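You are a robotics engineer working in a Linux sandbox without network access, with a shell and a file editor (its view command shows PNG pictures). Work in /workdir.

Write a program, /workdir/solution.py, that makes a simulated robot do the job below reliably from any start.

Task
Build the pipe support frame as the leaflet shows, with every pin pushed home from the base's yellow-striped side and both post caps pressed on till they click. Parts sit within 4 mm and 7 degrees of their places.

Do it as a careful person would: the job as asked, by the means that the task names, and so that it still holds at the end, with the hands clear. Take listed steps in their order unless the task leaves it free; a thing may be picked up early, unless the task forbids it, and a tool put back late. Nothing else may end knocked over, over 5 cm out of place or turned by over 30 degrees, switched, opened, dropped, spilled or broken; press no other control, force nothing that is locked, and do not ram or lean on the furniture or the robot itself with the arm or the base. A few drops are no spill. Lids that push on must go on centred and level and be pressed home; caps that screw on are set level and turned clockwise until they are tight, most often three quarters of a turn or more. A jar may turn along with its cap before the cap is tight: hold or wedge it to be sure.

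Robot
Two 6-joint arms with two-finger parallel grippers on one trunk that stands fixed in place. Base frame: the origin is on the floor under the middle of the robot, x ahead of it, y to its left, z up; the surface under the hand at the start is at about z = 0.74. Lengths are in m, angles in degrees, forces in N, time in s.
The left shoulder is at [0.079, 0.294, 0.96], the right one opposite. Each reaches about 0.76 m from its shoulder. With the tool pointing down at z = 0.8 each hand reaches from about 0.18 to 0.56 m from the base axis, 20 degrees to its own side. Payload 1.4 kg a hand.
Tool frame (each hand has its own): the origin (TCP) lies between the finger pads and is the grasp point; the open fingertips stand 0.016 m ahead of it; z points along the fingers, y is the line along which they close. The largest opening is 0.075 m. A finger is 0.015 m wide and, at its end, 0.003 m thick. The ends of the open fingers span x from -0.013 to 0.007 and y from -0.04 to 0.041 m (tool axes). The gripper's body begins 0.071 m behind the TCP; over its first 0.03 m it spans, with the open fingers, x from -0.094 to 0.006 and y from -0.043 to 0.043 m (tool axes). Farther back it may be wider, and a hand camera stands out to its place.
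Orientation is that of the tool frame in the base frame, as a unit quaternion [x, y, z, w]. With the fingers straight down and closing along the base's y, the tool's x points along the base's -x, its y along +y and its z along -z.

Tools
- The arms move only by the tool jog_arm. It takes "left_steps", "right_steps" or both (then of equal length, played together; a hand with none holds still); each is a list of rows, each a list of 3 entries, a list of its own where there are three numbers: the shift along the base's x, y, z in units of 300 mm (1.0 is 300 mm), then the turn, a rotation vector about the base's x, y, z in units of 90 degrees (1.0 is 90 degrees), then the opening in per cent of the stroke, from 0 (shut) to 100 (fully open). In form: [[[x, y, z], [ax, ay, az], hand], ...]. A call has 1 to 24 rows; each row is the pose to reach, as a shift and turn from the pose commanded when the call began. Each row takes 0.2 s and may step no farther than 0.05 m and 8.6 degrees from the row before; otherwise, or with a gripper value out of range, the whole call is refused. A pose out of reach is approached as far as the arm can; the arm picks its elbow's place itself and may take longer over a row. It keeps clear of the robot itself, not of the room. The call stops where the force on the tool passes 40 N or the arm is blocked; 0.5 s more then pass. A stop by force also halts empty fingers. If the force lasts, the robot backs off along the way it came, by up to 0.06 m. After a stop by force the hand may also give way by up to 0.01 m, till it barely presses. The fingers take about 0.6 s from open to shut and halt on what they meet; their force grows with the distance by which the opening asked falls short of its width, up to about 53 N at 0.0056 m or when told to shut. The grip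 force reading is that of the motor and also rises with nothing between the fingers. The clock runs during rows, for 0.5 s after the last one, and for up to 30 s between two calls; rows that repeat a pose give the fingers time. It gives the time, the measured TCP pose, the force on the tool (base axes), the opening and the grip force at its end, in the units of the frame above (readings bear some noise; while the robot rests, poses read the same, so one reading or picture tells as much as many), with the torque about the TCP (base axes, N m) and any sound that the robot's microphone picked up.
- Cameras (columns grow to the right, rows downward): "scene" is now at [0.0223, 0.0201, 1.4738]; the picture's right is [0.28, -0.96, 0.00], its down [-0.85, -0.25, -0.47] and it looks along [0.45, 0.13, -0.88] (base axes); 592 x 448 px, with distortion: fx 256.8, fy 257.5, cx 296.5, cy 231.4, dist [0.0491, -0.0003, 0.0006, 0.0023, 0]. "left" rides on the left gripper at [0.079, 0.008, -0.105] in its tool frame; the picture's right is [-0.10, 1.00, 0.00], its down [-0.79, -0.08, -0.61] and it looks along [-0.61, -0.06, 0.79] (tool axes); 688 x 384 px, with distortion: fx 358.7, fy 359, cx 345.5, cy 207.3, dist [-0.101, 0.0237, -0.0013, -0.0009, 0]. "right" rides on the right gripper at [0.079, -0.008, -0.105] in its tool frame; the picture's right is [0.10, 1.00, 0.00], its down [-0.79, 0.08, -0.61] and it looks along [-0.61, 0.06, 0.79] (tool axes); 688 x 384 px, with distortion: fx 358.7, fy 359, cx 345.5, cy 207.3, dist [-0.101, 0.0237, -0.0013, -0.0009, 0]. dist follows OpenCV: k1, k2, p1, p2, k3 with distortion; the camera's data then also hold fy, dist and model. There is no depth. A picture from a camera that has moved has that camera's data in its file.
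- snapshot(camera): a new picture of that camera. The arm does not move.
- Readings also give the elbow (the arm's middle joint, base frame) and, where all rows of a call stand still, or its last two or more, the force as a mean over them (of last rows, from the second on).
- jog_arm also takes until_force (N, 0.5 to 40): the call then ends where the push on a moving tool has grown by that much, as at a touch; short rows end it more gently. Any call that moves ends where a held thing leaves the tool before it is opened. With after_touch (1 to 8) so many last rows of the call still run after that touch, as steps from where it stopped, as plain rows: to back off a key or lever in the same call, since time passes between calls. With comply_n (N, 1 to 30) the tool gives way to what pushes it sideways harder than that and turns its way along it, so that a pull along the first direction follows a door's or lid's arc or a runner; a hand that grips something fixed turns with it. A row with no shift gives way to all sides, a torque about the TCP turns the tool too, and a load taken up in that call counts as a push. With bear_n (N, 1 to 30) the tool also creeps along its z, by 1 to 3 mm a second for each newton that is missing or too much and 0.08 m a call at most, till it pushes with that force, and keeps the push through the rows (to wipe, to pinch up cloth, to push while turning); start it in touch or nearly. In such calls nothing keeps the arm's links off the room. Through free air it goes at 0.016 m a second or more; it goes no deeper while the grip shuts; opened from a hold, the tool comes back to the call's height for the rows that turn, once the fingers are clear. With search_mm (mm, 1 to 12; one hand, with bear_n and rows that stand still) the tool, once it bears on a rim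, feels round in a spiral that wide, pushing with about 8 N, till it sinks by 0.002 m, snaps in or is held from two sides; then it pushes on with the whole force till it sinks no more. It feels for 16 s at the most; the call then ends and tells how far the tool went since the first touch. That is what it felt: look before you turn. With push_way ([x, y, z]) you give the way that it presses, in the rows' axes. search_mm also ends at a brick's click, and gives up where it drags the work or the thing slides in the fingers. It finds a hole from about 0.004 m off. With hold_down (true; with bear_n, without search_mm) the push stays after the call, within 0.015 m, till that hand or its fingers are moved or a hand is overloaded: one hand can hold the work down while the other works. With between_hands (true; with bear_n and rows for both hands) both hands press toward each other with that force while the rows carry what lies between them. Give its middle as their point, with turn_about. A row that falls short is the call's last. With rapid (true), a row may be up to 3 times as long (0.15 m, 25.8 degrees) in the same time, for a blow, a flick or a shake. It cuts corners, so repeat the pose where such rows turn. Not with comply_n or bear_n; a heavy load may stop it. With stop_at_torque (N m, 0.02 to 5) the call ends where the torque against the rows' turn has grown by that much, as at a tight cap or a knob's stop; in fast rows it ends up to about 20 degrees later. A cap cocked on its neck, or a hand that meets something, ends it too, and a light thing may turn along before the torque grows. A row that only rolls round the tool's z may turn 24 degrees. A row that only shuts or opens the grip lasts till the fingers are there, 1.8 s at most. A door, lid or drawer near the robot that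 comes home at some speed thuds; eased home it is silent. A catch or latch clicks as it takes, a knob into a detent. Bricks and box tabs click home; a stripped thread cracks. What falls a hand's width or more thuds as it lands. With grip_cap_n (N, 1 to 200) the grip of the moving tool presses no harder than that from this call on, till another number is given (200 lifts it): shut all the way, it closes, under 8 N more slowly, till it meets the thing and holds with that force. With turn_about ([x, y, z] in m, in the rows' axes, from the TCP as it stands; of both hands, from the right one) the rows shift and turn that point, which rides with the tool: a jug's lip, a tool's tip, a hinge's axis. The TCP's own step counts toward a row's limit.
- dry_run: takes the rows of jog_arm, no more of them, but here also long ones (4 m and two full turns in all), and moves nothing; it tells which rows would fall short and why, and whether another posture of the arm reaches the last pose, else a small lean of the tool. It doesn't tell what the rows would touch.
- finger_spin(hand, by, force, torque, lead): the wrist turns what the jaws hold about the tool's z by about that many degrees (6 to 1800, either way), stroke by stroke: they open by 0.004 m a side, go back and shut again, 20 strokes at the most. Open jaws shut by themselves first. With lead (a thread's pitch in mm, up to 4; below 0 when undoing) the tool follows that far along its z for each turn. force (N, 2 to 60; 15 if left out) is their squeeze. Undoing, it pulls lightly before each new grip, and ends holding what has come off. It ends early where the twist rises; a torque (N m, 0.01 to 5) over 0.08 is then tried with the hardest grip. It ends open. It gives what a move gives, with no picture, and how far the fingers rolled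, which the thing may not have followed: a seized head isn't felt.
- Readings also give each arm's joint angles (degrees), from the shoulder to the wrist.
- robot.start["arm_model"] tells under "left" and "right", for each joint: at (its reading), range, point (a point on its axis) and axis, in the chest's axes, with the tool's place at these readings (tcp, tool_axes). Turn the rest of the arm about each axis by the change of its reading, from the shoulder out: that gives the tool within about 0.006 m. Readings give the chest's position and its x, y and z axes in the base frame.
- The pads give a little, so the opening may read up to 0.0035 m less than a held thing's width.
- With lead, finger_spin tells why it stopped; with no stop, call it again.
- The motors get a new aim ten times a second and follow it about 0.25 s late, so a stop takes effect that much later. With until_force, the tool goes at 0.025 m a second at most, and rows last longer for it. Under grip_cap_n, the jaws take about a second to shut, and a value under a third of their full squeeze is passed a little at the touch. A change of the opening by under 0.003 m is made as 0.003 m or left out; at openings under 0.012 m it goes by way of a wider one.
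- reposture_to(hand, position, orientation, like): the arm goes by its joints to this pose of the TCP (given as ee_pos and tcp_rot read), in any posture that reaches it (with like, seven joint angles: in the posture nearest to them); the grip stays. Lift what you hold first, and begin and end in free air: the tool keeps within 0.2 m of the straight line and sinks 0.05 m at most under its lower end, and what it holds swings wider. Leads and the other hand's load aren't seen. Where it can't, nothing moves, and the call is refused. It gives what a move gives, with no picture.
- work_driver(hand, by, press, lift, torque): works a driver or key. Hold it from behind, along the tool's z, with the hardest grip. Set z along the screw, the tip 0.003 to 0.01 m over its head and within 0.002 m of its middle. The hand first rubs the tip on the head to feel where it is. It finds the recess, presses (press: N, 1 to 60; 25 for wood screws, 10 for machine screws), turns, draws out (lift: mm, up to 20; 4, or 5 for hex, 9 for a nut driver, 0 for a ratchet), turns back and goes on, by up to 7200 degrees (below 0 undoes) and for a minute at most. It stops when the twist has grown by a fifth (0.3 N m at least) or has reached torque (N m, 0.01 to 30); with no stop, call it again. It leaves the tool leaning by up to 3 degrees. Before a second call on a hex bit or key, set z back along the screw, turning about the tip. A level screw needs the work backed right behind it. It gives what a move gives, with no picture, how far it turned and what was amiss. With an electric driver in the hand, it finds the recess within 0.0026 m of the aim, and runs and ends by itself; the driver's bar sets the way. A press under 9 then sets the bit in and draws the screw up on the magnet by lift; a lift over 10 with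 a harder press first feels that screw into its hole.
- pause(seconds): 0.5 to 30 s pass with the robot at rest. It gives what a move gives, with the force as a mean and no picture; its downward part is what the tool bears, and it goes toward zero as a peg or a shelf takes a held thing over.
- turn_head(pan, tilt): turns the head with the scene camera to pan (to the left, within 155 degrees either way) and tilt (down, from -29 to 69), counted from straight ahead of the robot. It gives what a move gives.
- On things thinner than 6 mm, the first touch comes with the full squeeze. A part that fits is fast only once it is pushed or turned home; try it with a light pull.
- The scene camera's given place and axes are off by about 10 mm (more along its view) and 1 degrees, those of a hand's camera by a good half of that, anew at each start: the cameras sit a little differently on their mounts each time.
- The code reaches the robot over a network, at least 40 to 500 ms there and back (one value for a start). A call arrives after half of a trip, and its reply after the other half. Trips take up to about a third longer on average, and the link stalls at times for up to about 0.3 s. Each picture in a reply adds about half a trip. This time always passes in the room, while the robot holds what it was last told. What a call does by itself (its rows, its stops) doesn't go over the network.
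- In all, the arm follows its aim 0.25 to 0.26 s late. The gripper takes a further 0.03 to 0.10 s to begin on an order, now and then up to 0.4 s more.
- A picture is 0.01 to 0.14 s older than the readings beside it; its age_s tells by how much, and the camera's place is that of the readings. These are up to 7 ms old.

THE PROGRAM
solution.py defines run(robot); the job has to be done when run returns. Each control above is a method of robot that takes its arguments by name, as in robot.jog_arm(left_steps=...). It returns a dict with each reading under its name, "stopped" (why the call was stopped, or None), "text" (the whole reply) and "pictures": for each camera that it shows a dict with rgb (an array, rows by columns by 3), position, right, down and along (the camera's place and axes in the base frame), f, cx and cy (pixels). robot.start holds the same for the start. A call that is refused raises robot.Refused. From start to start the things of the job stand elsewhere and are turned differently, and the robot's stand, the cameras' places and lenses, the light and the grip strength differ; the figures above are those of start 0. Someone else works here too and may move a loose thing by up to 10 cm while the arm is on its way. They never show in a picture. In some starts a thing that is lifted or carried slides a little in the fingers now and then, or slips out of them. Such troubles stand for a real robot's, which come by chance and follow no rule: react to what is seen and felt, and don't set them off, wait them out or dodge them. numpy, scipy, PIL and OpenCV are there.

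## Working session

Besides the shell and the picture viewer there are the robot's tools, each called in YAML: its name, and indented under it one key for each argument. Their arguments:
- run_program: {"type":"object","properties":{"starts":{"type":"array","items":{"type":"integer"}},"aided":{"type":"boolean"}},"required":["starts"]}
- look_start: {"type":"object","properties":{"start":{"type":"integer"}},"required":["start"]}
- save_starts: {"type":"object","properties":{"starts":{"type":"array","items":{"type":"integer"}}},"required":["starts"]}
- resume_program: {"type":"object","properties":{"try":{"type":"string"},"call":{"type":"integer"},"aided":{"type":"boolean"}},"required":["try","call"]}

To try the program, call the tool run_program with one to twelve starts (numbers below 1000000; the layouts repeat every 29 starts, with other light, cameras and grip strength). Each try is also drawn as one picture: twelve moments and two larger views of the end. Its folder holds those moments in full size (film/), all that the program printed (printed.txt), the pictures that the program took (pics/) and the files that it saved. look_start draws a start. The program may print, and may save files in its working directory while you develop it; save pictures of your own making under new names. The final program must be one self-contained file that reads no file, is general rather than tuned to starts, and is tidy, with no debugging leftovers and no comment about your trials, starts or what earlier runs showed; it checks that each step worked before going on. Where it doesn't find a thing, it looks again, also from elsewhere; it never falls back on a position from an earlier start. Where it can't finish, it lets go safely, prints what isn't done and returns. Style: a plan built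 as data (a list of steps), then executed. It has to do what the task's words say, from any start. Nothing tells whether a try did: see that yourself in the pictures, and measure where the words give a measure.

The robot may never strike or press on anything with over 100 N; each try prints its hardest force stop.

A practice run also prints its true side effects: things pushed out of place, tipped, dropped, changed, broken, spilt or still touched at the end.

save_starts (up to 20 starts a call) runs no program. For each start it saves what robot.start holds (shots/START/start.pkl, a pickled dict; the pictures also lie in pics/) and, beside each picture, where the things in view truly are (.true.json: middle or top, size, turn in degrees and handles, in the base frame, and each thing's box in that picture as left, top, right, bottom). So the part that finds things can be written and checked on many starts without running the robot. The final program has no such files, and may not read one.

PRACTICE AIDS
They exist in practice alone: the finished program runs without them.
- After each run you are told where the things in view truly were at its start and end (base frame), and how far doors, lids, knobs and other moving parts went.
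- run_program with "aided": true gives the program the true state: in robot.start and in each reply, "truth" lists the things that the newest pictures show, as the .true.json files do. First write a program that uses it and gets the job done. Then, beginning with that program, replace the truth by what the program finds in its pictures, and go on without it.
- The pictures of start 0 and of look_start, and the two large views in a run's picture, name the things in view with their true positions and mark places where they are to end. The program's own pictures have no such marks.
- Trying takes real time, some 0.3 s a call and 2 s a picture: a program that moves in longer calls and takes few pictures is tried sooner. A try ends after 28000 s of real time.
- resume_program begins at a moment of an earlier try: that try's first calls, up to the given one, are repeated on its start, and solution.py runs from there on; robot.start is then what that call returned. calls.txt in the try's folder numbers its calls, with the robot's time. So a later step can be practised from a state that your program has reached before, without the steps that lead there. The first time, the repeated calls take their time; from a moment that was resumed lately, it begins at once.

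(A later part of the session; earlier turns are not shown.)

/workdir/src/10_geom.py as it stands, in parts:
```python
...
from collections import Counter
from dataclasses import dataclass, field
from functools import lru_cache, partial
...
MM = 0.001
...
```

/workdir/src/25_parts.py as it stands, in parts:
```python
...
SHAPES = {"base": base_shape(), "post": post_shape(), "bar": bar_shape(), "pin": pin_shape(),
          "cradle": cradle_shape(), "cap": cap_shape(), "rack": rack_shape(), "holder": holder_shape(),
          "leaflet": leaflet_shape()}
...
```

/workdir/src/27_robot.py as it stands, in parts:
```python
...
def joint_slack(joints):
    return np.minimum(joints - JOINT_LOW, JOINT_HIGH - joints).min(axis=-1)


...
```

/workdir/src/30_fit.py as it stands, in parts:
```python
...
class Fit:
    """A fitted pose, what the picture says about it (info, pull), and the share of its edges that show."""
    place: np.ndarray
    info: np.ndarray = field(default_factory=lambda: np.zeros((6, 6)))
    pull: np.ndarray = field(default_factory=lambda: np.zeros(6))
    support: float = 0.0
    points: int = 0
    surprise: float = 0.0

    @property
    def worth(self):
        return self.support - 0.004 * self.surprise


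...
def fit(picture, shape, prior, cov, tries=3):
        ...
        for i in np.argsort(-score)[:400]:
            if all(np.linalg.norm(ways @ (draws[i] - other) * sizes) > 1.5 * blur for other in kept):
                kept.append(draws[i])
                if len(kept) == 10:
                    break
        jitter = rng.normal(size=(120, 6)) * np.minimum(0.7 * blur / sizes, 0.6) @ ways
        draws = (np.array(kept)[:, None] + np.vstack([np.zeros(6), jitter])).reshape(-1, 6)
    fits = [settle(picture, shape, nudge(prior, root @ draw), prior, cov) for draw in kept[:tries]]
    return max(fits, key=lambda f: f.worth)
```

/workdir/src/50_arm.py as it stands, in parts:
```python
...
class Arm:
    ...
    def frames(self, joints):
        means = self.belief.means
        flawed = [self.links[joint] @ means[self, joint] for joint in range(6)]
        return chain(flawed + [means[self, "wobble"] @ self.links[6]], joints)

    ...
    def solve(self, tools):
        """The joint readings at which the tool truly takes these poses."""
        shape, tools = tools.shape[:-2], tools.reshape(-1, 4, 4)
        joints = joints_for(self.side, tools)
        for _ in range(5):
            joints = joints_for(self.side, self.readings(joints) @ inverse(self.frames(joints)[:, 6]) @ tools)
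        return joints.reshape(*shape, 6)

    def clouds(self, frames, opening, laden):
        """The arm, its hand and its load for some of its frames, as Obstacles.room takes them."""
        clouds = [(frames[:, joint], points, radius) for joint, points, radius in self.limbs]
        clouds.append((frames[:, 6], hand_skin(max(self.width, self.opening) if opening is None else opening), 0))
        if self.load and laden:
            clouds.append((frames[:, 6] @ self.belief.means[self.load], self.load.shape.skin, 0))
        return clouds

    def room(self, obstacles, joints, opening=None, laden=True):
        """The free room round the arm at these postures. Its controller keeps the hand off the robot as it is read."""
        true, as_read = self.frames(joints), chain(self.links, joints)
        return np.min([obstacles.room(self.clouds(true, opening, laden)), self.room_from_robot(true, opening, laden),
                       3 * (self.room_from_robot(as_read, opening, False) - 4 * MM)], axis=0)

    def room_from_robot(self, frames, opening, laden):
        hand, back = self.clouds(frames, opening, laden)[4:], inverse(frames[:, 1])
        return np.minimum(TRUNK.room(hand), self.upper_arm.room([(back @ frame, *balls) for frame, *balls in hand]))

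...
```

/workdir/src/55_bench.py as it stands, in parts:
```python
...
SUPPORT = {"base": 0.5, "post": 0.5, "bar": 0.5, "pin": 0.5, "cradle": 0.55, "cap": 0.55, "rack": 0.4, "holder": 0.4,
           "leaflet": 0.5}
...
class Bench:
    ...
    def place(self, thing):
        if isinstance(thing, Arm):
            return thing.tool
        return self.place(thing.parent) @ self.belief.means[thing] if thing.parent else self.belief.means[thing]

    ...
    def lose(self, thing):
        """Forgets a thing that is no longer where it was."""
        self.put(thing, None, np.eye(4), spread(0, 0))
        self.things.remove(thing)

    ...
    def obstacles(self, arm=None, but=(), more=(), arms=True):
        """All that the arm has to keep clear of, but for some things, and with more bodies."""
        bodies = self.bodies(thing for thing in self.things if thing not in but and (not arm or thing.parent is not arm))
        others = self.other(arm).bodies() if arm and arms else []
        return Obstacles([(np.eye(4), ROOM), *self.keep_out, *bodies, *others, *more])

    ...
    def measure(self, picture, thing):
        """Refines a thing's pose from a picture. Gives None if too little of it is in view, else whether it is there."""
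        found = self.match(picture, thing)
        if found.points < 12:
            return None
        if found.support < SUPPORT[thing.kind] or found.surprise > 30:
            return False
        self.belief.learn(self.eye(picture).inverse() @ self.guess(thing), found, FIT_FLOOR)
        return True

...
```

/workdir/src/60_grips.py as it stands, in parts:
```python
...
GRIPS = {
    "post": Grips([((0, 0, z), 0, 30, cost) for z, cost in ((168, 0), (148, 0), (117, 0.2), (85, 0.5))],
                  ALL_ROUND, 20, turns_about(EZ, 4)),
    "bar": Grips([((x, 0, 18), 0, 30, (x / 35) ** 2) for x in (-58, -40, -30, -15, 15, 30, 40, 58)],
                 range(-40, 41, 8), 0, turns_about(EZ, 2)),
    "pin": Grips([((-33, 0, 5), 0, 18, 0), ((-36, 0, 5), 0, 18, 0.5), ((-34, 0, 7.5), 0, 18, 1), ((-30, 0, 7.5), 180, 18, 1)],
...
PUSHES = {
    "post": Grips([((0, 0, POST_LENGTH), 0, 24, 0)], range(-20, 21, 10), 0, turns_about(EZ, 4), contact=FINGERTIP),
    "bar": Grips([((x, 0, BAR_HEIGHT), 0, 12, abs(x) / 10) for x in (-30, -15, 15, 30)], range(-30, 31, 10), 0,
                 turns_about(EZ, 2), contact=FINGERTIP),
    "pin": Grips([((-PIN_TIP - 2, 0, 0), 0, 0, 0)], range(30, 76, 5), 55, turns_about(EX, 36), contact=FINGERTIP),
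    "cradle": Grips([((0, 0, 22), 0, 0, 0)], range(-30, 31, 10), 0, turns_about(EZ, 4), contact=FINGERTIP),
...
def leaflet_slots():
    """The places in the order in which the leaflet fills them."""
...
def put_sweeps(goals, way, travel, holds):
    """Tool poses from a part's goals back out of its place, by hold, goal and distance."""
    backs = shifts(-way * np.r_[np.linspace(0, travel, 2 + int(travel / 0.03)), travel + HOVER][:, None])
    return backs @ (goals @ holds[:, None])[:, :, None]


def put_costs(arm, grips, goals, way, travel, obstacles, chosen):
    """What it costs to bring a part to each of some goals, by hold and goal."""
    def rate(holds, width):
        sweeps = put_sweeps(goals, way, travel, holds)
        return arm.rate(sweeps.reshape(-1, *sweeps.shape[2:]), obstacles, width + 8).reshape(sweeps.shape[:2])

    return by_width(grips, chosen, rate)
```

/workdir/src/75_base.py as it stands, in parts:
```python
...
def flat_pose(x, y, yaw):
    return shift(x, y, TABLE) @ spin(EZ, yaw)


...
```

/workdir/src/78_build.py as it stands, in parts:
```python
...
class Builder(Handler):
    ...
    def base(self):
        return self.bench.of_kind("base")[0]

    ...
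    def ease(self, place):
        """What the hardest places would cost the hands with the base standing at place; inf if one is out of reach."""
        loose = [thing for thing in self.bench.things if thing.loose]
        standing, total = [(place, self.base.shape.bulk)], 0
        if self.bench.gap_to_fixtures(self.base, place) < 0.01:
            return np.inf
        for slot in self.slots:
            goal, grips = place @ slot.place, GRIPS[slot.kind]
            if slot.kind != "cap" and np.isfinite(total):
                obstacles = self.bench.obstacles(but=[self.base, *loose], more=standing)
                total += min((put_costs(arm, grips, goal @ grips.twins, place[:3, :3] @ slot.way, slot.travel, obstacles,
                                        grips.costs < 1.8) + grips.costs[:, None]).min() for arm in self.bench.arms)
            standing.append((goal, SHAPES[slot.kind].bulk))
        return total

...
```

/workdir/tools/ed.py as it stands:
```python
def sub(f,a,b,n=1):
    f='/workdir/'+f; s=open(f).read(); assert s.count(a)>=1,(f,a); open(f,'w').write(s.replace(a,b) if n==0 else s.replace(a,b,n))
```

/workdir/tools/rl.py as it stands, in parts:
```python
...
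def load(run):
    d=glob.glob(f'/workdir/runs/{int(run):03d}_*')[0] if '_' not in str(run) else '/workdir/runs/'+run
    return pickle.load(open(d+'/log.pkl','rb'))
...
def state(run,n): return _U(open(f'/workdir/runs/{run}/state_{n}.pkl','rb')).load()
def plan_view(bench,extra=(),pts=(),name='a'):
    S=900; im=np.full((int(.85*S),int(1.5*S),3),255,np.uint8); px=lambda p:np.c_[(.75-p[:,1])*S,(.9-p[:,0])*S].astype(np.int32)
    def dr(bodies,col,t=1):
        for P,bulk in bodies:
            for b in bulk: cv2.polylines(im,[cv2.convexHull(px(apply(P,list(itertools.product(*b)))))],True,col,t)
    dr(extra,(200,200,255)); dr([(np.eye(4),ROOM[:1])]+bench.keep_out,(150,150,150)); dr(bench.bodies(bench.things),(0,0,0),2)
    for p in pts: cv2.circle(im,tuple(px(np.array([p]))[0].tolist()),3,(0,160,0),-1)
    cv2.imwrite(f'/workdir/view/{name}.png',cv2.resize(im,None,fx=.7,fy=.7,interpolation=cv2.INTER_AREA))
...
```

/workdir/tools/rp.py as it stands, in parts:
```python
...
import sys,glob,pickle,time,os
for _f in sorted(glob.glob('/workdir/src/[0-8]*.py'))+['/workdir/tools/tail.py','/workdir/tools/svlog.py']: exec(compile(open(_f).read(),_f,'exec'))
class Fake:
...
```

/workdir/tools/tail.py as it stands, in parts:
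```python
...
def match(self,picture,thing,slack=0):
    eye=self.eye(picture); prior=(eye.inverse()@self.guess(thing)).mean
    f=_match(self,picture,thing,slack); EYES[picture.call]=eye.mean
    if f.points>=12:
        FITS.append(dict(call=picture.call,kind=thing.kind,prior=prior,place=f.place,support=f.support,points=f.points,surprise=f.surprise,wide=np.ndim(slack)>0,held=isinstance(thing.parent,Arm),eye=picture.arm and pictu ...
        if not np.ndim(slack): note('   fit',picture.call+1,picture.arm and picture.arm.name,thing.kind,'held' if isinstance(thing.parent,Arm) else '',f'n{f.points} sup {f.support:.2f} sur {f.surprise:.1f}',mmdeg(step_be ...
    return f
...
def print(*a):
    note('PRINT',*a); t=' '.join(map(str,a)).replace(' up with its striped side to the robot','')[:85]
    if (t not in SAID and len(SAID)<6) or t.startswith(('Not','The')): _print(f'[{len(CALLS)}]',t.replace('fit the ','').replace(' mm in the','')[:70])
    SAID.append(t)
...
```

```bash
cd /workdir && grep -n "ease\|haul" runs/024_start253/notes.txt | head; grep -n "pin" runs/024_start253/notes.txt | grep "search\|review" | cut -c1-230 | head -24; cat > /tmp/v.py <<'EOF'
from rl import *
b,loc=state('024_start253',248)
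plan_view(b.bench)
slot=loc['slot']; pushes=PUSHES['pin']; way=loc['way']; homes=loc['homes']; short=loc['short']
for arm in b.bench.arms:
    sw=put_sweeps(homes,way,short+5*MM,pushes.holds)
    j=arm.solve(sw); sl=joint_slack(j).min(axis=2)
    ob=b.bench.obstacles(arm,[slot.part],arms=False)
    for name,f in (('all',lambda J:arm.room(ob,J,8,False)),('obst',lambda J:ob.room(arm.clouds(arm.frames(J),8,False))),('robot',lambda J:arm.room_from_robot(arm.frames(J),8,False))):
        r=f(j.reshape(-1,6)).reshape(j.shape[:3]).min(axis=2); r=np.where(sl>3,r,-1)
        print(arm.name,name,(r.max(axis=1)*1000).round(1),r.argmax(axis=1))
EOF
tools/py /tmp/v.py
```

```text
150:[69]   ease -> [0.412, 0.1, 0.74] -91 11.1
3:[6]   search 6 pin new FOUND c0 [0.389, -0.221, 0.763] y0 t0 n222 sup 0.86 sur 1 col 1.00 sh 1.00 ok | [0.389, -0.169, 0.763] y0 t0 n224 sup 0.84 sur 1 col 1.00 sh 1.00 ok
4:[6]   search 6 pin new FOUND c0 [0.388, -0.169, 0.763] y0 t0 n224 sup 0.84 sur 1 col 1.00 sh 1.00 ok | [0.388, -0.273, 0.763] y0 t0 n224 sup 0.84 sur 1 col 1.00 sh 1.00 ok
5:[6]   search 6 pin new FOUND c0 [0.387, -0.274, 0.763] y0 t0 n224 sup 0.84 sur 1 col 1.00 sh 1.00 ok | [0.382, 0.329, 0.763] y-0 t0 n224 sup 0.83 sur 1 col 1.00 sh 1.00 ok
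6:[6]   search 6 pin new FOUND c0 [0.381, 0.329, 0.763] y-0 t0 n223 sup 0.83 sur 1 col 1.00 sh 1.00 ok | [0.381, 0.433, 0.763] y-0 t0 n213 sup 0.83 sur 1 col 1.00 sh 1.00 ok
7:[6]   search 6 pin new FOUND c0 [0.38, 0.433, 0.763] y-0 t0 n213 sup 0.83 sur 1 col 1.00 sh 1.00 ok | [0.38, 0.381, 0.763] y-0 t0 n212 sup 0.80 sur 0 col 1.00 sh 1.00 ok
8:[6]   search 6 pin new FOUND c0 [0.381, 0.382, 0.763] y-0 t0 n212 sup 0.81 sur 0 col 1.00 sh 1.00 ok
71:[47]   search 47 pin old FOUND c1 [0.424, -0.244, 0.747] y0 t6 n148 sup 0.79 sur 3 col 0.96 sh 1.00 ok | [0.412, -0.24, 0.747] y-10 t6 n180 sup 0.70 sur 6 col 0.98 sh 1.00 ok
72:[47]   search 47 pin old FOUND c1 [0.42, -0.184, 0.747] y0 t6 n144 sup 0.76 sur 3 col 0.97 sh 1.00 ok | [0.408, -0.176, 0.759] y10 t15 n205 sup 0.73 sur 10 col 0.94 sh 1.00 ok
73:[47]   search 47 pin old FOUND c1 [0.408, -0.284, 0.759] y20 t15 n210 sup 0.73 sur 9 col 0.99 sh 0.97 ok | [0.416, -0.3, 0.747] y-10 t6 n175 sup 0.73 sur 6 col 0.99 sh 0.75 ok
125:[62]   search 62 pin old FOUND c1 [0.385, 0.335, 0.763] y1 t0 n189 sup 0.62 sur 1 col 0.99 sh 1.00 ok
126:[62]   search 62 pin old FOUND c1 [0.385, 0.387, 0.763] y1 t0 n188 sup 0.69 sur 1 col 0.97 sh 1.00 ok
132:[65]   search 65 pin old FOUND c1 [0.384, 0.439, 0.763] y1 t0 n196 sup 0.70 sur 1 col 0.97 sh 1.00 ok
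232:[252]   review pin [0.403, -0.226, 0.757] 1 -> -1 [-0.06  1.  ]
233:[252]   search 252 pin new none [0.368, -0.224, 0.769] y0 t30 n113 sup 0.86 sur 19 col 1.00 sh 0.33 no | [0.38, -0.216, 0.756] y-10 t20 n201 sup 0.83 sur 15 col 1.00 sh 0.29 no
234:[252]   review pin [0.403, -0.226, 0.757] -1 -> -2 [-0.06  1.  ]
235:[252]   search 252 pin new none [0.368, -0.224, 0.769] y0 t30 n113 sup 0.86 sur 19 col 1.00 sh 0.33 no | [0.38, -0.216, 0.756] y-10 t20 n201 sup 0.83 sur 15 col 1.00 sh 0.29 no
248:[254]   search 254 pin old FOUND c1 [0.392, -0.212, 0.759] y-10 t15 n222 sup 0.69 sur 9 col 1.00 sh 1.00 ok | [0.396, -0.204, 0.747] y10 t6 n222 sup 0.68 sur 13 col 1.00 sh 1.00 ok
left all [ -9.3 -29.  -45.5 -58.6 -68.3 -74.5 -73.5 -31.7 -19.4 -61.7] [33 33 33 33 33 34  1  1  0  0]
left obst [  4.3  -2.1  -7.3 -11.3 -14.2 -15.8 -13.4   0.8  -9.4 -24.2] [4 4 4 5 5 6 0 0 0 0]
left robot [  4.3  -2.1  -7.3 -11.3 -14.2 -15.8 -13.4   0.8  -9.4 -24.2] [4 4 4 5 5 6 0 0 0 0]
right all [  0.9 -19.1 -35.9 -49.1 -58.8 -64.8 -61.3 -17.7 -34.4 -78.9] [4 4 3 3 3 3 0 0 0 0]
right obst [  4.7  -1.9  -7.2 -11.3 -14.2 -15.9 -13.5   0.8  -9.3 -24.1] [6 5 5 5 5 4 0 0 0 0]
right robot [  4.7  -1.9  -7.2 -11.3 -14.2 -15.9 -13.5   0.8  -9.3 -24.1] [6 5 5 5 5 4 0 0 0 0]
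```

View /workdir/view/a.png

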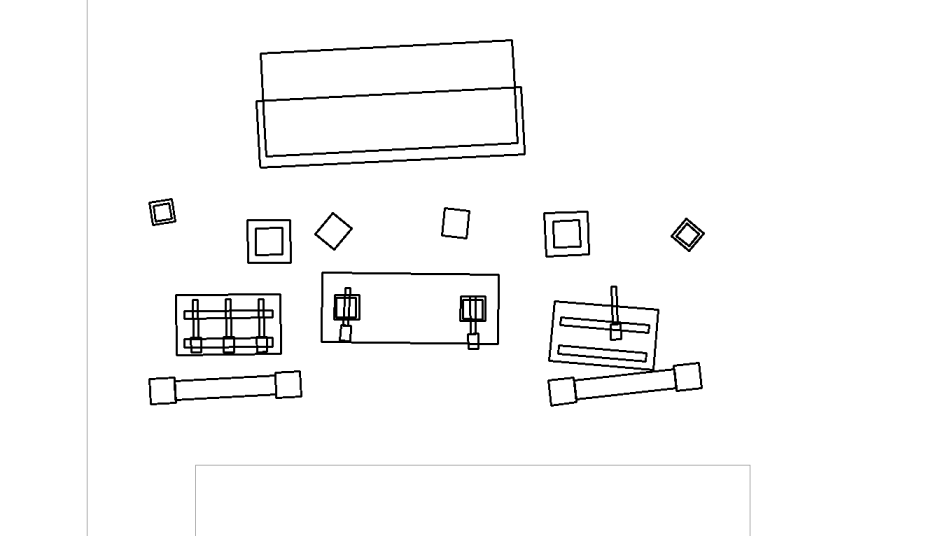

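```bash
cd /workdir && sed -n 1,2p runs/024_start253/notes.txt | cut -c1-200; sed -n 18,70p runs/024_start253/notes.txt | cut -c1-150
```

```text
[6]   search 6 rack new FOUND c1 [0.384, 0.38, 0.74] y0 t0 n857 sup 0.75 sur 6 col 1.00 sh 1.00 ok | [0.388, -0.208, 0.74] y3 t0 n853 sup 0.77 sur 10 col 1.00 sh 1.00 ok
[6]   search 6 rack new FOUND c1 [0.388, -0.208, 0.74] y0 t0 n854 sup 0.77 sur 7 col 1.00 sh 1.00 ok | [0.38, -0.204, 0.74] y-3 t0 n853 sup 0.77 sur 12 col 1.00 sh 1.00 ok
[6]   search 6 cradle new FOUND c0 [0.54, 0.216, 0.74] y150 t0 n215 sup 0.83 sur 2 col 1.00 sh 1.00 ok | [0.54, 0.212, 0.74] y120 t0 n215 sup 0.83 sur
[6]   search 6 cap new FOUND c0 [0.524, -0.344, 0.74] y60 t0 n119 sup 0.95 sur 1 col 0.87 sh 1.00 ok | [0.524, -0.344, 0.74] y30 t0 n119 sup 0.95 sur 
[6]   search 6 cap new FOUND c0 [0.572, 0.492, 0.74] y0 t0 n157 sup 0.93 sur 2 col 0.72 sh 1.00 ok | [0.572, 0.488, 0.74] y30 t0 n146 sup 0.93 sur 2 c
[6] travel left [0.327, 0.198, 0.941]
[8]    fit 8 left base  n431 sup 0.81 sur 1.9 [-1.5 -6.  11.8  0.2 -1.4  0. ]
[8]    fit 8 left rack  n36 sup 0.43 sur 20.8 [-23.5   8.1  -0.6   0.1   0.   -7. ]
[8] travel left [0.374, 0.004, 0.9]
[11]    fit 11 left base  n306 sup 0.85 sur 9.4 [19.9  2.3  1.3  2.4 -0.5 -0.3]
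[11]    fit 11 left rack  n81 sup 0.55 sur 22.5 [-17.7  -4.3  -1.2  -0.2   0.    3.9]
[11]    fit 11 left bar  n25 sup 0.67 sur 9.8 [-7.7  3.6 -0.7 -0.1 -0.1  0.3]
[11] travel left [0.26, 0.535, 0.901]
[17]    fit 17 left rack  n162 sup 0.62 sur 14.4 [-0.3  5.7 -2.9  1.8  1.3  0.6]
[17]    fit 17 left base  n258 sup 0.83 sur 3.0 [-0.9  1.6  0.6 -0.  -0.2  0. ]
[17]    fit 17 left bar  n327 sup 0.78 sur 11.3 [3.  2.7 0.1 0.2 0.3 1.1]
[17]    fit 17 left bar  n25 sup 0.68 sur 13.5 [-1.2 -9.8 -0.4 -0.  -0.  -2.4]
[17] travel left [0.461, 0.172, 0.979]
[21]    fit 21 left base  n375 sup 0.80 sur 12.1 [-1.8 -2.4  0.   0.5 -0.3  0.1]
[21]    fit 21 left rack  n60 sup 0.28 sur 10.2 [-2.7 -0.9  1.5 -0.1  0.1 -0.2]
[21]    fit 21 left bar  n108 sup 0.81 sur 4.7 [-1.5  0.2 -1.4 -0.1  0.1 -0. ]
[21]    fit 21 left bar  n55 sup 0.62 sur 6.0 [-2.  -2.7 -0.6 -0.1 -0.   1. ]
[21] travel left [0.331, 0.286, 0.9]
[24]    fit 24 left rack  n159 sup 0.64 sur 7.8 [ 2.5  1.9  0.8 -0.2 -0.3  0.2]
[24]    fit 24 left base  n46 sup 0.79 sur 0.3 [ 0.3  0.1  0.  -0.   0.   0. ]
[24]    fit 24 left bar  n213 sup 0.75 sur 5.1 [-0.9 -0.3  0.1  0.1 -0.2  0.1]
[24] travel left [0.326, 0.09, 0.977]
[26]    fit 26 left base  n393 sup 0.83 sur 6.6 [ 2.3 -1.3  0.5 -0.2 -0.3  0.1]
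[26]    fit 26 left rack  n119 sup 0.68 sur 2.8 [ 0.2  0.2 -0.4 -0.2 -0.  -0.1]
[26]    fit 26 left rack  n94 sup 0.23 sur 3.0 [-0.  -2.2  0.2  0.  -0.  -0.7]
[26]    fit 26 left bar  n79 sup 0.88 sur 1.0 [-0.2 -0.2 -0.3 -0.   0.   0.1]
[26]    fit 26 left bar  n20 sup 0.66 sur 4.5 [-1.  -1.2  0.1  0.  -0.   0.8]
[26] travel left [0.16, 0.5, 1.0]
[27] travel right [0.389, -0.088, 0.901]
[30]    fit 30 right base  n401 sup 0.81 sur 1.5 [-14.7   4.6   5.4   0.5   1.9  -0.1]
[30]    fit 30 right rack  n127 sup 0.57 sur 1.6 [-0.5  0.3  0.8  0.2  0.1  0.1]
[30]    fit 30 right bar  n74 sup 0.36 sur 0.1 [-0.   0.2  0.1  0.  -0.   0. ]
[30] travel right [0.408, 0.096, 0.921]
[33]    fit 33 right base  n239 sup 0.79 sur 3.7 [ 6.9 -7.2 -2.8 -0.   0.4  0.3]
[33]    fit 33 right bar  n42 sup 0.12 sur 3.8 [ 1.4  0.5 -1.2 -0.1 -0.1  0.1]
[33] travel right [0.264, -0.15, 0.865]
[37]    fit 37 right rack  n144 sup 0.33 sur 10.6 [ 3.1  1.2  6.4  0.4 -0.4  1.6]
[37] travel right [0.45, 0.013, 0.894]
[40]    fit 40 right base  n371 sup 0.77 sur 12.0 [ 1.7  1.   1.6 -0.2  0.3 -0.4]
[40]    fit 40 right rack  n78 sup 0.43 sur 1.7 [-0.2  0.3  0.5 -0.1  0.1  0. ]
[40]    fit 40 right bar  n248 sup 0.65 sur 0.5 [ 0.   0.3 -0.1  0.   0.1  0. ]
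[40] travel right [0.353, -0.215, 0.975]
[43]    fit 43 right rack  n131 sup 0.41 sur 36.4 [ 2.9 -5.3 -0.3 -1.   0.2  4.6]
[43] travel right [0.322, -0.095, 0.848]
[45]    fit 45 right base  n483 sup 0.77 sur 8.5 [-0.6 -2.5  1.4  0.1 -0.4  0.2]
[45]    fit 45 right rack  n76 sup 0.66 sur 1.3 [-0.1 -0.  -0.8 -0.1 -0.   0. ]
[45]    fit 45 right bar  n17 sup 0.43 sur 3.8 [ 0.  -1.  -0.1  0.   0.   0. ]
[45] peer_at pin [0.379, -0.169, 0.763]
[45] travel right [0.247, -0.097, 0.9]
[47]    fit 47 right rack  n126 sup 0.26 sur 14.1 [-0.6 -6.6  1.  -0.8  0.2  0.9]
```

```bash
cd /workdir && cat > /tmp/e3.py <<'EOF'
from ed import sub
sub('src/30_fit.py','''    """A fitted pose, what the picture says about it (info, pull), and the share of its edges that show."""
''','''    """A fitted pose, what the picture says about it (info, pull), and the share of its edges that show.

    Its freedom is the log of the number of unlike poses among which it was sought.
    """
''')
sub('src/30_fit.py','''    surprise: float = 0.0

''','''    surprise: float = 0.0
    freedom: float = 0.0

''')
sub('src/30_fit.py','''    return max(fits, key=lambda f: f.worth)
''','''    return replace(max(fits, key=lambda found: found.worth), freedom=np.log(np.maximum(sizes, 1)).sum())
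''')
sub('src/10_geom.py','from dataclasses import dataclass, field','from dataclasses import dataclass, field, replace')
sub('src/55_bench.py','''        if found.points < 12:
            return None
        if found.support < SUPPORT[thing.kind] or found.surprise > 30:
''','''        if found.points < 12 + 15 * found.freedom:
            return None
        if found.support < SUPPORT[thing.kind] or found.worth < SUPPORT[thing.kind] - 0.04 or found.surprise > 30:
''')
sub('tools/tail.py',"sur {f.surprise:.1f}',","sur {f.surprise:.1f} fr {f.freedom:.1f}'+(' FEW' if f.points<12+15*f.freedom else ''),")
sub('src/78_build.py','''            standing.append((goal, SHAPES[slot.kind].bulk))
''','''            if slot.kind == "pin" and np.isfinite(total):
                pushes = PUSHES["pin"]
                costs = (put_costs(arm, pushes, goal @ pushes.twins, way, 0.02, obstacles, pushes.every) for arm in arms)
                total += 0 if any(np.isfinite(cost).any() for cost in costs) else np.inf
            standing.append((goal, SHAPES[slot.kind].bulk))
''')
sub('src/78_build.py','''            goal, grips = place @ slot.place, GRIPS[slot.kind]
''','''            goal, way, grips = place @ slot.place, place[:3, :3] @ slot.way, GRIPS[slot.kind]
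''')
sub('src/78_build.py','''                total += min((put_costs(arm, grips, goal @ grips.twins, place[:3, :3] @ slot.way, slot.travel, obstacles,
                                        grips.costs < 1.8) + grips.costs[:, None]).min() for arm in self.bench.arms)
''','''                total += min((put_costs(arm, grips, goal @ grips.twins, way, slot.travel, obstacles, grips.costs < 1.8)
                              + grips.costs[:, None]).min() for arm in arms)
''')
sub('src/78_build.py','''        standing, total = [(place, self.base.shape.bulk)], 0
''','''        arms, standing, total = self.bench.arms, [(place, self.base.shape.bulk)], 0
''')
EOF
tools/py /tmp/e3.py; cat /tmp/rp.txt | cut -c1-220; cat > /tmp/v.py <<'EOF'
from rl import *
b,loc=state('024_start253',248)
b.slots=leaflet_slots()
for t in list(b.bench.things):
    if t.parent: b.bench.lose(t)
for x in (.41,.42,.43,.44,.45):
    print(x,[round(b.ease(flat_pose(x,y,yaw)),1) for y,yaw in((.1,-91),(.11,-98),(.06,-98))])
EOF
tools/py /tmp/v.py | sed 's/np.float64//g'
```

```text
0.41 [(inf), (inf), (inf)]
0.42 [(9.1), (6.0), (inf)]
0.43 [(5.7), (4.8), (5.7)]
0.44 [(4.5), (3.9), (4.9)]
0.45 [(4.4), (3.8), (4.8)]
```

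```bash
cd /workdir && tools/n 024_start258 26 48 | cut -c1-260 | head -30; tools/n 024_start258 520 620 | cut -c1-230 | head -70
```

```text
[27] travel right [0.313, -0.091, 0.943]
[29] travel right [0.324, 0.092, 0.971]
[31] travel right [0.28, -0.396, 0.827]
[36] travel right [0.471, -0.063, 0.872]
[37] PRINT calibrate the arms: the right hand stops short
[38] travel right [0.16, -0.5, 1.0]
[39] PRINT calibrate the arms: row 1 steps farther than a row can; nothing moved
[40] travel right [0.16, -0.5, 1.0]
[43] travel left [0.311, 0.161, 0.944]
[45] travel left [0.302, -0.05, 0.898]
[47] travel left [0.31, 0.507, 0.899]
[528]   probe -> short 0.8 side [ 1.  -0.1  0. ]
[531] travel left [0.389, 0.048, 0.92]
[535]   inspect -> lower crossbar [-0.5  0.6  1.5]
[535] mount ======== cradle on the lower crossbar
[535] take right cradle cost 5.5 hold 43 [ 0.  0. 27.] lean 20 twin 0 cant 1 way 0
[535] travel left [0.16, 0.5, 1.0]
[539] travel right [0.62, -0.309, 0.818]
[551]      truth-belief cradle [-7. -0. -2.] tilt 1 8.3 yaw 176.0 -4.2
[551] PRINT fit the cradle on the lower crossbar: the cradle sits badly in the fingers
[551] set_down cradle [0.63, -0.3, 0.74]
[551] travel right [0.629, -0.304, 0.793]
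[553]      truth-belief cradle [-5. -3.  0.] tilt 1 0.4 yaw 179.0 -0.3
[561]   probe -> short -3.0 side [ 1.2  0.5 -0. ]
[566] travel right [0.16, -0.5, 1.0]
[570] mount ======== cradle on the lower crossbar
[570] take right cradle cost 5.5 hold 43 [ 0.  0. 27.] lean 20 twin 0 cant 1 way 0
[570] travel right [0.622, -0.321, 0.819]
[582]      truth-belief cradle [-7.  1. -2.] tilt 0 9.1 yaw -180.0 -0.3
[582] PRINT fit the cradle on the lower crossbar: the cradle sits badly in the fingers
[582] set_down cradle [0.63, -0.32, 0.74]
[582] travel right [0.629, -0.324, 0.793]
[584]      truth-belief cradle [-6. -2. -0.] tilt 1 0.6 yaw -180.0 0.3
[592]   probe -> short -2.9 side [ 0.7 -0.6  0. ]
[597] travel right [0.16, -0.5, 1.0]
[601] mount ======== cradle on the lower crossbar
[601] take right cradle cost 5.5 hold 43 [ 0.  0. 27.] lean 20 twin 0 cant 1 way 0
[601] travel right [0.623, -0.341, 0.819]
[604] PRINT fit the cradle on the lower crossbar: a cradle isn't where it was
[605] !! ['stopped in row 6 (right hand): the force on the tool passed its limit at 40 N (the readings are from after the stop); the commanded pose is now the measured on
[606] PRINT fit the cradle on the lower crossbar: stopped in row 6 (right hand): the force on the tool passed its limit at 40 N (the readings are from after the stop); th
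[607] !! ['stopped in row 4 (right hand): the force on the tool passed its limit at 40 N (the readings are from after the stop); the commanded pose is now the measured on
[608] PRINT fit the cradle on the lower crossbar: stopped in row 4 (right hand): the force on the tool passed its limit at 40 N (the readings are from after the stop); th
[609] !! ['stopped in row 2 (right hand): the force on the tool passed its limit at 40 N (the readings are from after the stop); the commanded pose is now the measured on
[610] PRINT clear the hands: stopped in row 2 (right hand): the force on the tool passed its limit at 40 N (the readings are from after the stop); the commanded pose is n
[611] !! ['stopped in row 2 (right hand): the force on the tool passed its limit at 40 N (the readings are from after the stop); the commanded pose is now the measured on
[612] PRINT clear the hands: stopped in row 2 (right hand): the force on the tool passed its limit at 40 N (the readings are from after the stop); the commanded pose is n
[613] !! ['stopped in row 2 (right hand): the force on the tool passed its limit at 40 N (the readings are from after the stop); the commanded pose is now the measured on
[614] PRINT clear the hands: stopped in row 2 (right hand): the force on the tool passed its limit at 40 N (the readings are from after the stop); the commanded pose is n
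[615] !! ['stopped in row 2 (right hand): the force on the tool passed its limit at 40 N (the readings are from after the stop); the commanded pose is now the measured on
[616] PRINT clear the hands: stopped in row 2 (right hand): the force on the tool passed its limit at 40 N (the readings are from after the stop); the commanded pose is n
[617] !! ['stopped in row 2 (right hand): the force on the tool passed its limit at 40 N (the readings are from after the stop); the commanded pose is now the measured on
[618] PRINT clear the hands: stopped in row 2 (right hand): the force on the tool passed its limit at 40 N (the readings are from after the stop); the commanded pose is n
[618] PRINT Not done: fit the cradle on the lower crossbar; fit the pin at 135 mm in the left post; fit the pin at 135 mm in the right post; fit the upper crossbar; fit t
```

```bash
cd /workdir && cat > /tmp/v.py <<'EOF'
from rl import *
np.set_printoptions(precision=3)
import sys
L=load(sys.argv[1])['calls']; a=sys.argv[2]
for i in range(int(sys.argv[3]),int(sys.argv[4])):
    n,k,r=L[i]
    if a+'_ee_pos' in r and n!='snapshot':
        s=k.get(a+'_steps')
        print(i+1,n,len(s) if s else '',r[a+'_ee_pos'],'J',r[a+'_joint angles'],'F',r[a+'_wrist_force'],'w',round(r[a+'_width']*1000),(r['stopped'] or '')[:20],[ (x[:30],str(v)[:150]) for x,v in r.items() if 'reach' in x or 'heard' in x], 'last', np.round(np.array(s[-1][0])*.3,3).tolist() if s else '')
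EOF
cp /tmp/v.py tools/jl.py; tools/py tools/jl.py 024_start258 right 599 612;  tools/py tools/jl.py 024_start258 right 32 42; sed -n 1,30p src/27_robot.py; sed -n 33,76p src/27_robot.py
```

```text
600 turn_head  [0.1406, -0.5289, 1.0112] J [-70.2, -13.2, 0.0, 108.6, 66.6, 87.9, -9.8] F [2.1, -1.0, 0.6] w 75  [] last 
602 jog_arm 22 [0.5584, -0.466, 0.8981] J [-18.8, 49.6, 0.0, 52.6, 64.0, 74.3, -81.0] F [-9.2, 3.4, -2.1] w 75  [] last [0.42, 0.063, -0.117]
603 jog_arm 5 [0.6346, -0.3541, 0.8378] J [-7.1, 64.4, 0.0, 39.6, 61.7, 69.4, -98.0] F [-11.5, 3.0, -0.8] w 75  [] last [0.07, 0.113, -0.063]
605 jog_arm 6 [0.64, -0.3739, 0.8796] J [-9.1, 63.0, 0.0, 33.6, 66.4, 69.2, -100.1] F [4.7, -1.4, -2.1] w 75 stopped in row 6 (ri [] last [-0.01, -0.021, 0.056]
606 pause  [0.637, -0.3737, 0.8797] J [-9.1, 61.7, 0.0, 35.8, 65.6, 69.2, -100.1] F [9.4, -1.9, 0.7] w 75  [] last 
607 jog_arm 4 [0.6341, -0.3849, 0.8719] J [-10.4, 62.8, 0.0, 35.4, 66.2, 68.9, -101.0] F [11.1, -1.6, 0.6] w 75 stopped in row 4 (ri [] last [-0.009, -0.013, 0.037]
608 pause  [0.6337, -0.3845, 0.8733] J [-10.3, 62.3, 0.0, 36.0, 65.9, 68.8, -101.0] F [11.4, -2.7, 1.2] w 75  [] last 
609 jog_arm 2 [0.6365, -0.3932, 0.8903] J [-11.2, 61.4, 0.0, 34.4, 66.7, 68.7, -101.9] F [10.6, -2.8, 0.2] w 75 stopped in row 2 (ri [] last [-0.004, -0.007, 0.018]
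610 pause  [0.636, -0.393, 0.8899] J [-11.2, 61.3, 0.0, 34.7, 66.6, 68.7, -101.9] F [11.5, -2.8, 1.2] w 75  [] last 
611 jog_arm 2 [0.6406, -0.3995, 0.9016] J [-11.7, 61.1, 0.0, 33.1, 66.7, 68.6, -102.4] F [-0.6, 0.0, -3.9] w 75 stopped in row 2 (ri [] last [-0.005, -0.007, 0.018]
612 pause  [0.6412, -0.3995, 0.904] J [-11.7, 60.9, 0.0, 33.0, 66.7, 68.5, -102.5] F [9.6, -2.7, 0.5] w 75  [] last 
33 jog_arm 9 [0.4551, -0.2734, 0.9286] J [-4.6, 15.2, 0.0, 102.0, 37.8, 71.0, 5.1] F [6.5, -0.4, 0.9] w 75  [] last [0.015, -0.241, -0.081]
34 jog_arm 9 [0.4491, -0.368, 0.9192] J [-24.1, 10.7, 0.0, 116.8, 22.8, 43.1, -53.7] F [1.4, 0.1, -1.3] w 75  [] last [-0.004, -0.096, -0.01]
35 jog_arm 8 [0.2842, -0.4088, 0.8341] J [-47.5, 3.0, 0.0, 143.3, 31.9, 43.0, -96.4] F [2.9, -2.6, -1.5] w 75  [] last [-0.166, -0.04, -0.085]
37 jog_arm 20 [0.5001, -0.0404, 0.8748] J [25.5, 54.4, 0.0, 49.4, 74.6, 61.0, -110.9] F [-4.2, -1.2, -3.8] w 75  [] last [0.198, 0.36, 0.039]
38 jog_arm 2 [0.5219, -0.0305, 0.8991] J [25.5, 54.6, 0.0, 44.2, 73.8, 61.0, -111.0] F [-14.5, -3.0, -7.3] w 75  [] last [0.0, 0.0, 0.02]
39 jog_arm 22 [0.3025, -0.5059, 1.0032] J [-44.9, 8.7, 0.0, 89.2, 74.1, 69.8, -50.9] F [-0.2, 0.5, -1.9] w 75  [] last [-0.18, -0.459, 0.11]
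40 jog_arm 4 [0.3016, -0.5057, 1.0432] J [-45.0, 9.8, 0.0, 78.7, 83.1, 69.8, -50.9] F [-2.2, 3.3, -2.7] w 75  [] last [0.0, 0.001, 0.04]
41 jog_arm 11 [0.1491, -0.5218, 1.013] J [-68.0, -14.9, 0.0, 109.7, 66.0, 88.1, -8.1] F [1.2, -3.0, 1.8] w 75  [] last [-0.154, -0.016, -0.032]
42 turn_head  [0.1488, -0.5224, 1.013] J [-68.1, -14.9, 0.0, 109.7, 66.0, 88.1, -8.1] F [0.4, -0.5, 0.7] w 75  [] last 


# ---------------------------------------------------------------- the robot's build (mm)

TABLE = 0.74
STROKE = 75
DOWN = spin(EY, 180)
REST = np.array([0, 0, 90, 0, 90, 0])
JOINT_LOW = np.array([-120, -60, 22, -88, 15, -118])
JOINT_HIGH = np.array([120, 118, 175, 88, 165, 118])
LEVERS = np.array([0.45, 0.45, 0.38, 0.28, 0.2, 0.14]) * DEG
STIFFNESS = np.array([4.7, 6, 6, 0.3, 0.3, 0.3])
FREE_LAG = np.array([0.5, 0.8, 1, 2.2, 2.2, 1.2])
MOUNTS = {"left": pose(np.array([79.25, 7.56, -105.39]) * MM, np.array([-28.46, -31.33, 91.77]) * DEG),
          "right": pose(np.array([79.25, -7.71, -103.74]) * MM, np.array([-30.57, -27.7, 81.12]) * DEG)}
FINGER_PROFILE = ((7, 16), (-3, 16), (-55, -30), (-94, -38), (-94, -56), (7, -56))
GRIPPER_BODY = (-94, 7), (-44, 44), (-88, -55)
# Limbs as (joint that carries it, end, end, radius), with the arm at rest and its shoulder on y = 0.
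LIMBS = ((1, (80, 0, 1000), (80, 0, 1224), 50), (2, (80, 0, 1224), (140, 0, 1284), 50),
         (2, (140, 0, 1284), (325, 0, 1284), 42), (3, (325, 0, 1290), (399, 0, 1345), 38),
         (4, (395, 0, 1284), (420, 0, 1284), 36), (5, (420, 0, 1284), (462, 0, 1284), 30),
         (5, (452, 0, 1250), (452, 0, 1175), 11), (5, (460, -6, 1161), (460, 6, 1161), 16),
         (5, (441, -8, 1154), (441, 8, 1154), 17))
UPPER_ARM = np.array([((32, 128), (-38, 38), (930, 1224))]) * MM
# The robot's stand, its camera pole, the table top and the room's bounds, in m.
ROOM = np.array([((-0.3, 0.162), (-0.44, 0.44), (0.78, 0.86)), ((-0.07, 0.01), (-0.04, 0.04), (0.86, 1.6)),
                 ((-0.07, 0.08), (-0.09, 0.09), (1.38, 1.6)), ((-1, 2), (-2, 2), (0, TABLE)),
                 ((0.9, 2), (-2, 2), (0, 2)), ((-1, 2), (0.9, 2), (0, 2)), ((-1, 2), (-2, -0.85), (0, 2))])
SHOULDERS = np.array([((-0.02, 0.108), (y - 0.06, y + 0.06), (0.86, 0.96)) for y in (-0.3, 0.3)])
STAND = box(*ROOM[0] / MM)
def tool_turn(yaw, pitch):
    """The tool pointing down, then pitched forward and turned about the vertical."""
    return spin(EZ, yaw) @ spin(EY, -pitch) @ DOWN


def rest_frames(side):
    """The six joints' frames (z along the axis) and the tool's, with the arm at rest; side is 1 for the left."""
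    points = (60, 0, 960), (80, 0, 960), (80, 0, 1224), (325, 0, 1284), (399, 0, 1284), (399, 0, 1284), (565.3, 0, 1240)
    turns = (spin(EX, 90 + 90 * side), *[spin(EX, -90)] * 3, spin(EX, 90 - 90 * side), spin(EY, -90 * side), spin(EY, 90))
    return np.array([shift(y=0.3 * side) @ shift(*np.array(p) * MM) @ t for p, t in zip(points, turns)])


def chain(links, joints):
    """The frames of the six joints and of the tool, for each row of joint angles."""
    angles = (np.atleast_2d(joints) - REST) * DEG
    turns = np.tile(np.eye(4), (len(angles), 6, 1, 1))
    turns[..., 0, 0] = turns[..., 1, 1] = np.cos(angles)
    turns[..., 1, 0], turns[..., 0, 1] = np.sin(angles), -np.sin(angles)
    frames = [np.eye(4)]
    for j in range(6):
        frames.append(frames[-1] @ links[j] @ turns[:, j])
    return np.stack(frames[1:] + [frames[-1] @ links[6]], axis=1)


def joints_for(side, tools):
    """Joint angles of the flawless arm for each tool pose; out of reach, the arm is stretched."""
    x, z = tools[:, :3, 0], tools[:, :3, 2]
    wrist = tools[:, :3, 3] - 0.1663 * z - 0.044 * x - [0.06, 0.3 * side, 0.96]
    out = unit(wrist * [1, 1, 0])
    pitch = np.arctan2(-z[:, 2], (z * out).sum(1))
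    sideways = np.arcsin(np.clip((z * np.cross(EZ, out)).sum(1), -1, 1))
    r, v = (wrist * out).sum(1) - 0.02 - 0.074 * np.cos(pitch), wrist[:, 2] + 0.074 * np.sin(pitch)
    upper, fore = 0.264, np.hypot(0.245, 0.06)
    bend = np.arccos(np.clip((r * r + v * v - upper ** 2 - fore ** 2) / (2 * upper * fore), -1, 1))
    shoulder = np.arctan2(r, v) - np.arctan2(fore * np.sin(bend), upper + fore * np.cos(bend))
    elbow = bend + np.arctan2(0.06, 0.245)
    level = -np.sin(pitch)[:, None] * out - np.cos(pitch)[:, None] * EZ
    roll = np.arctan2((x * np.cross(z, level)).sum(1), (x * level).sum(1))
    return np.column_stack([-side * np.arctan2(out[:, 1], out[:, 0]), shoulder, elbow,
                            pitch - shoulder - elbow + np.pi / 2, np.pi / 2 + side * sideways, -side * roll]) / DEG


def joint_slack(joints):
    return np.minimum(joints - JOINT_LOW, JOINT_HIGH - joints).min(axis=-1)
```

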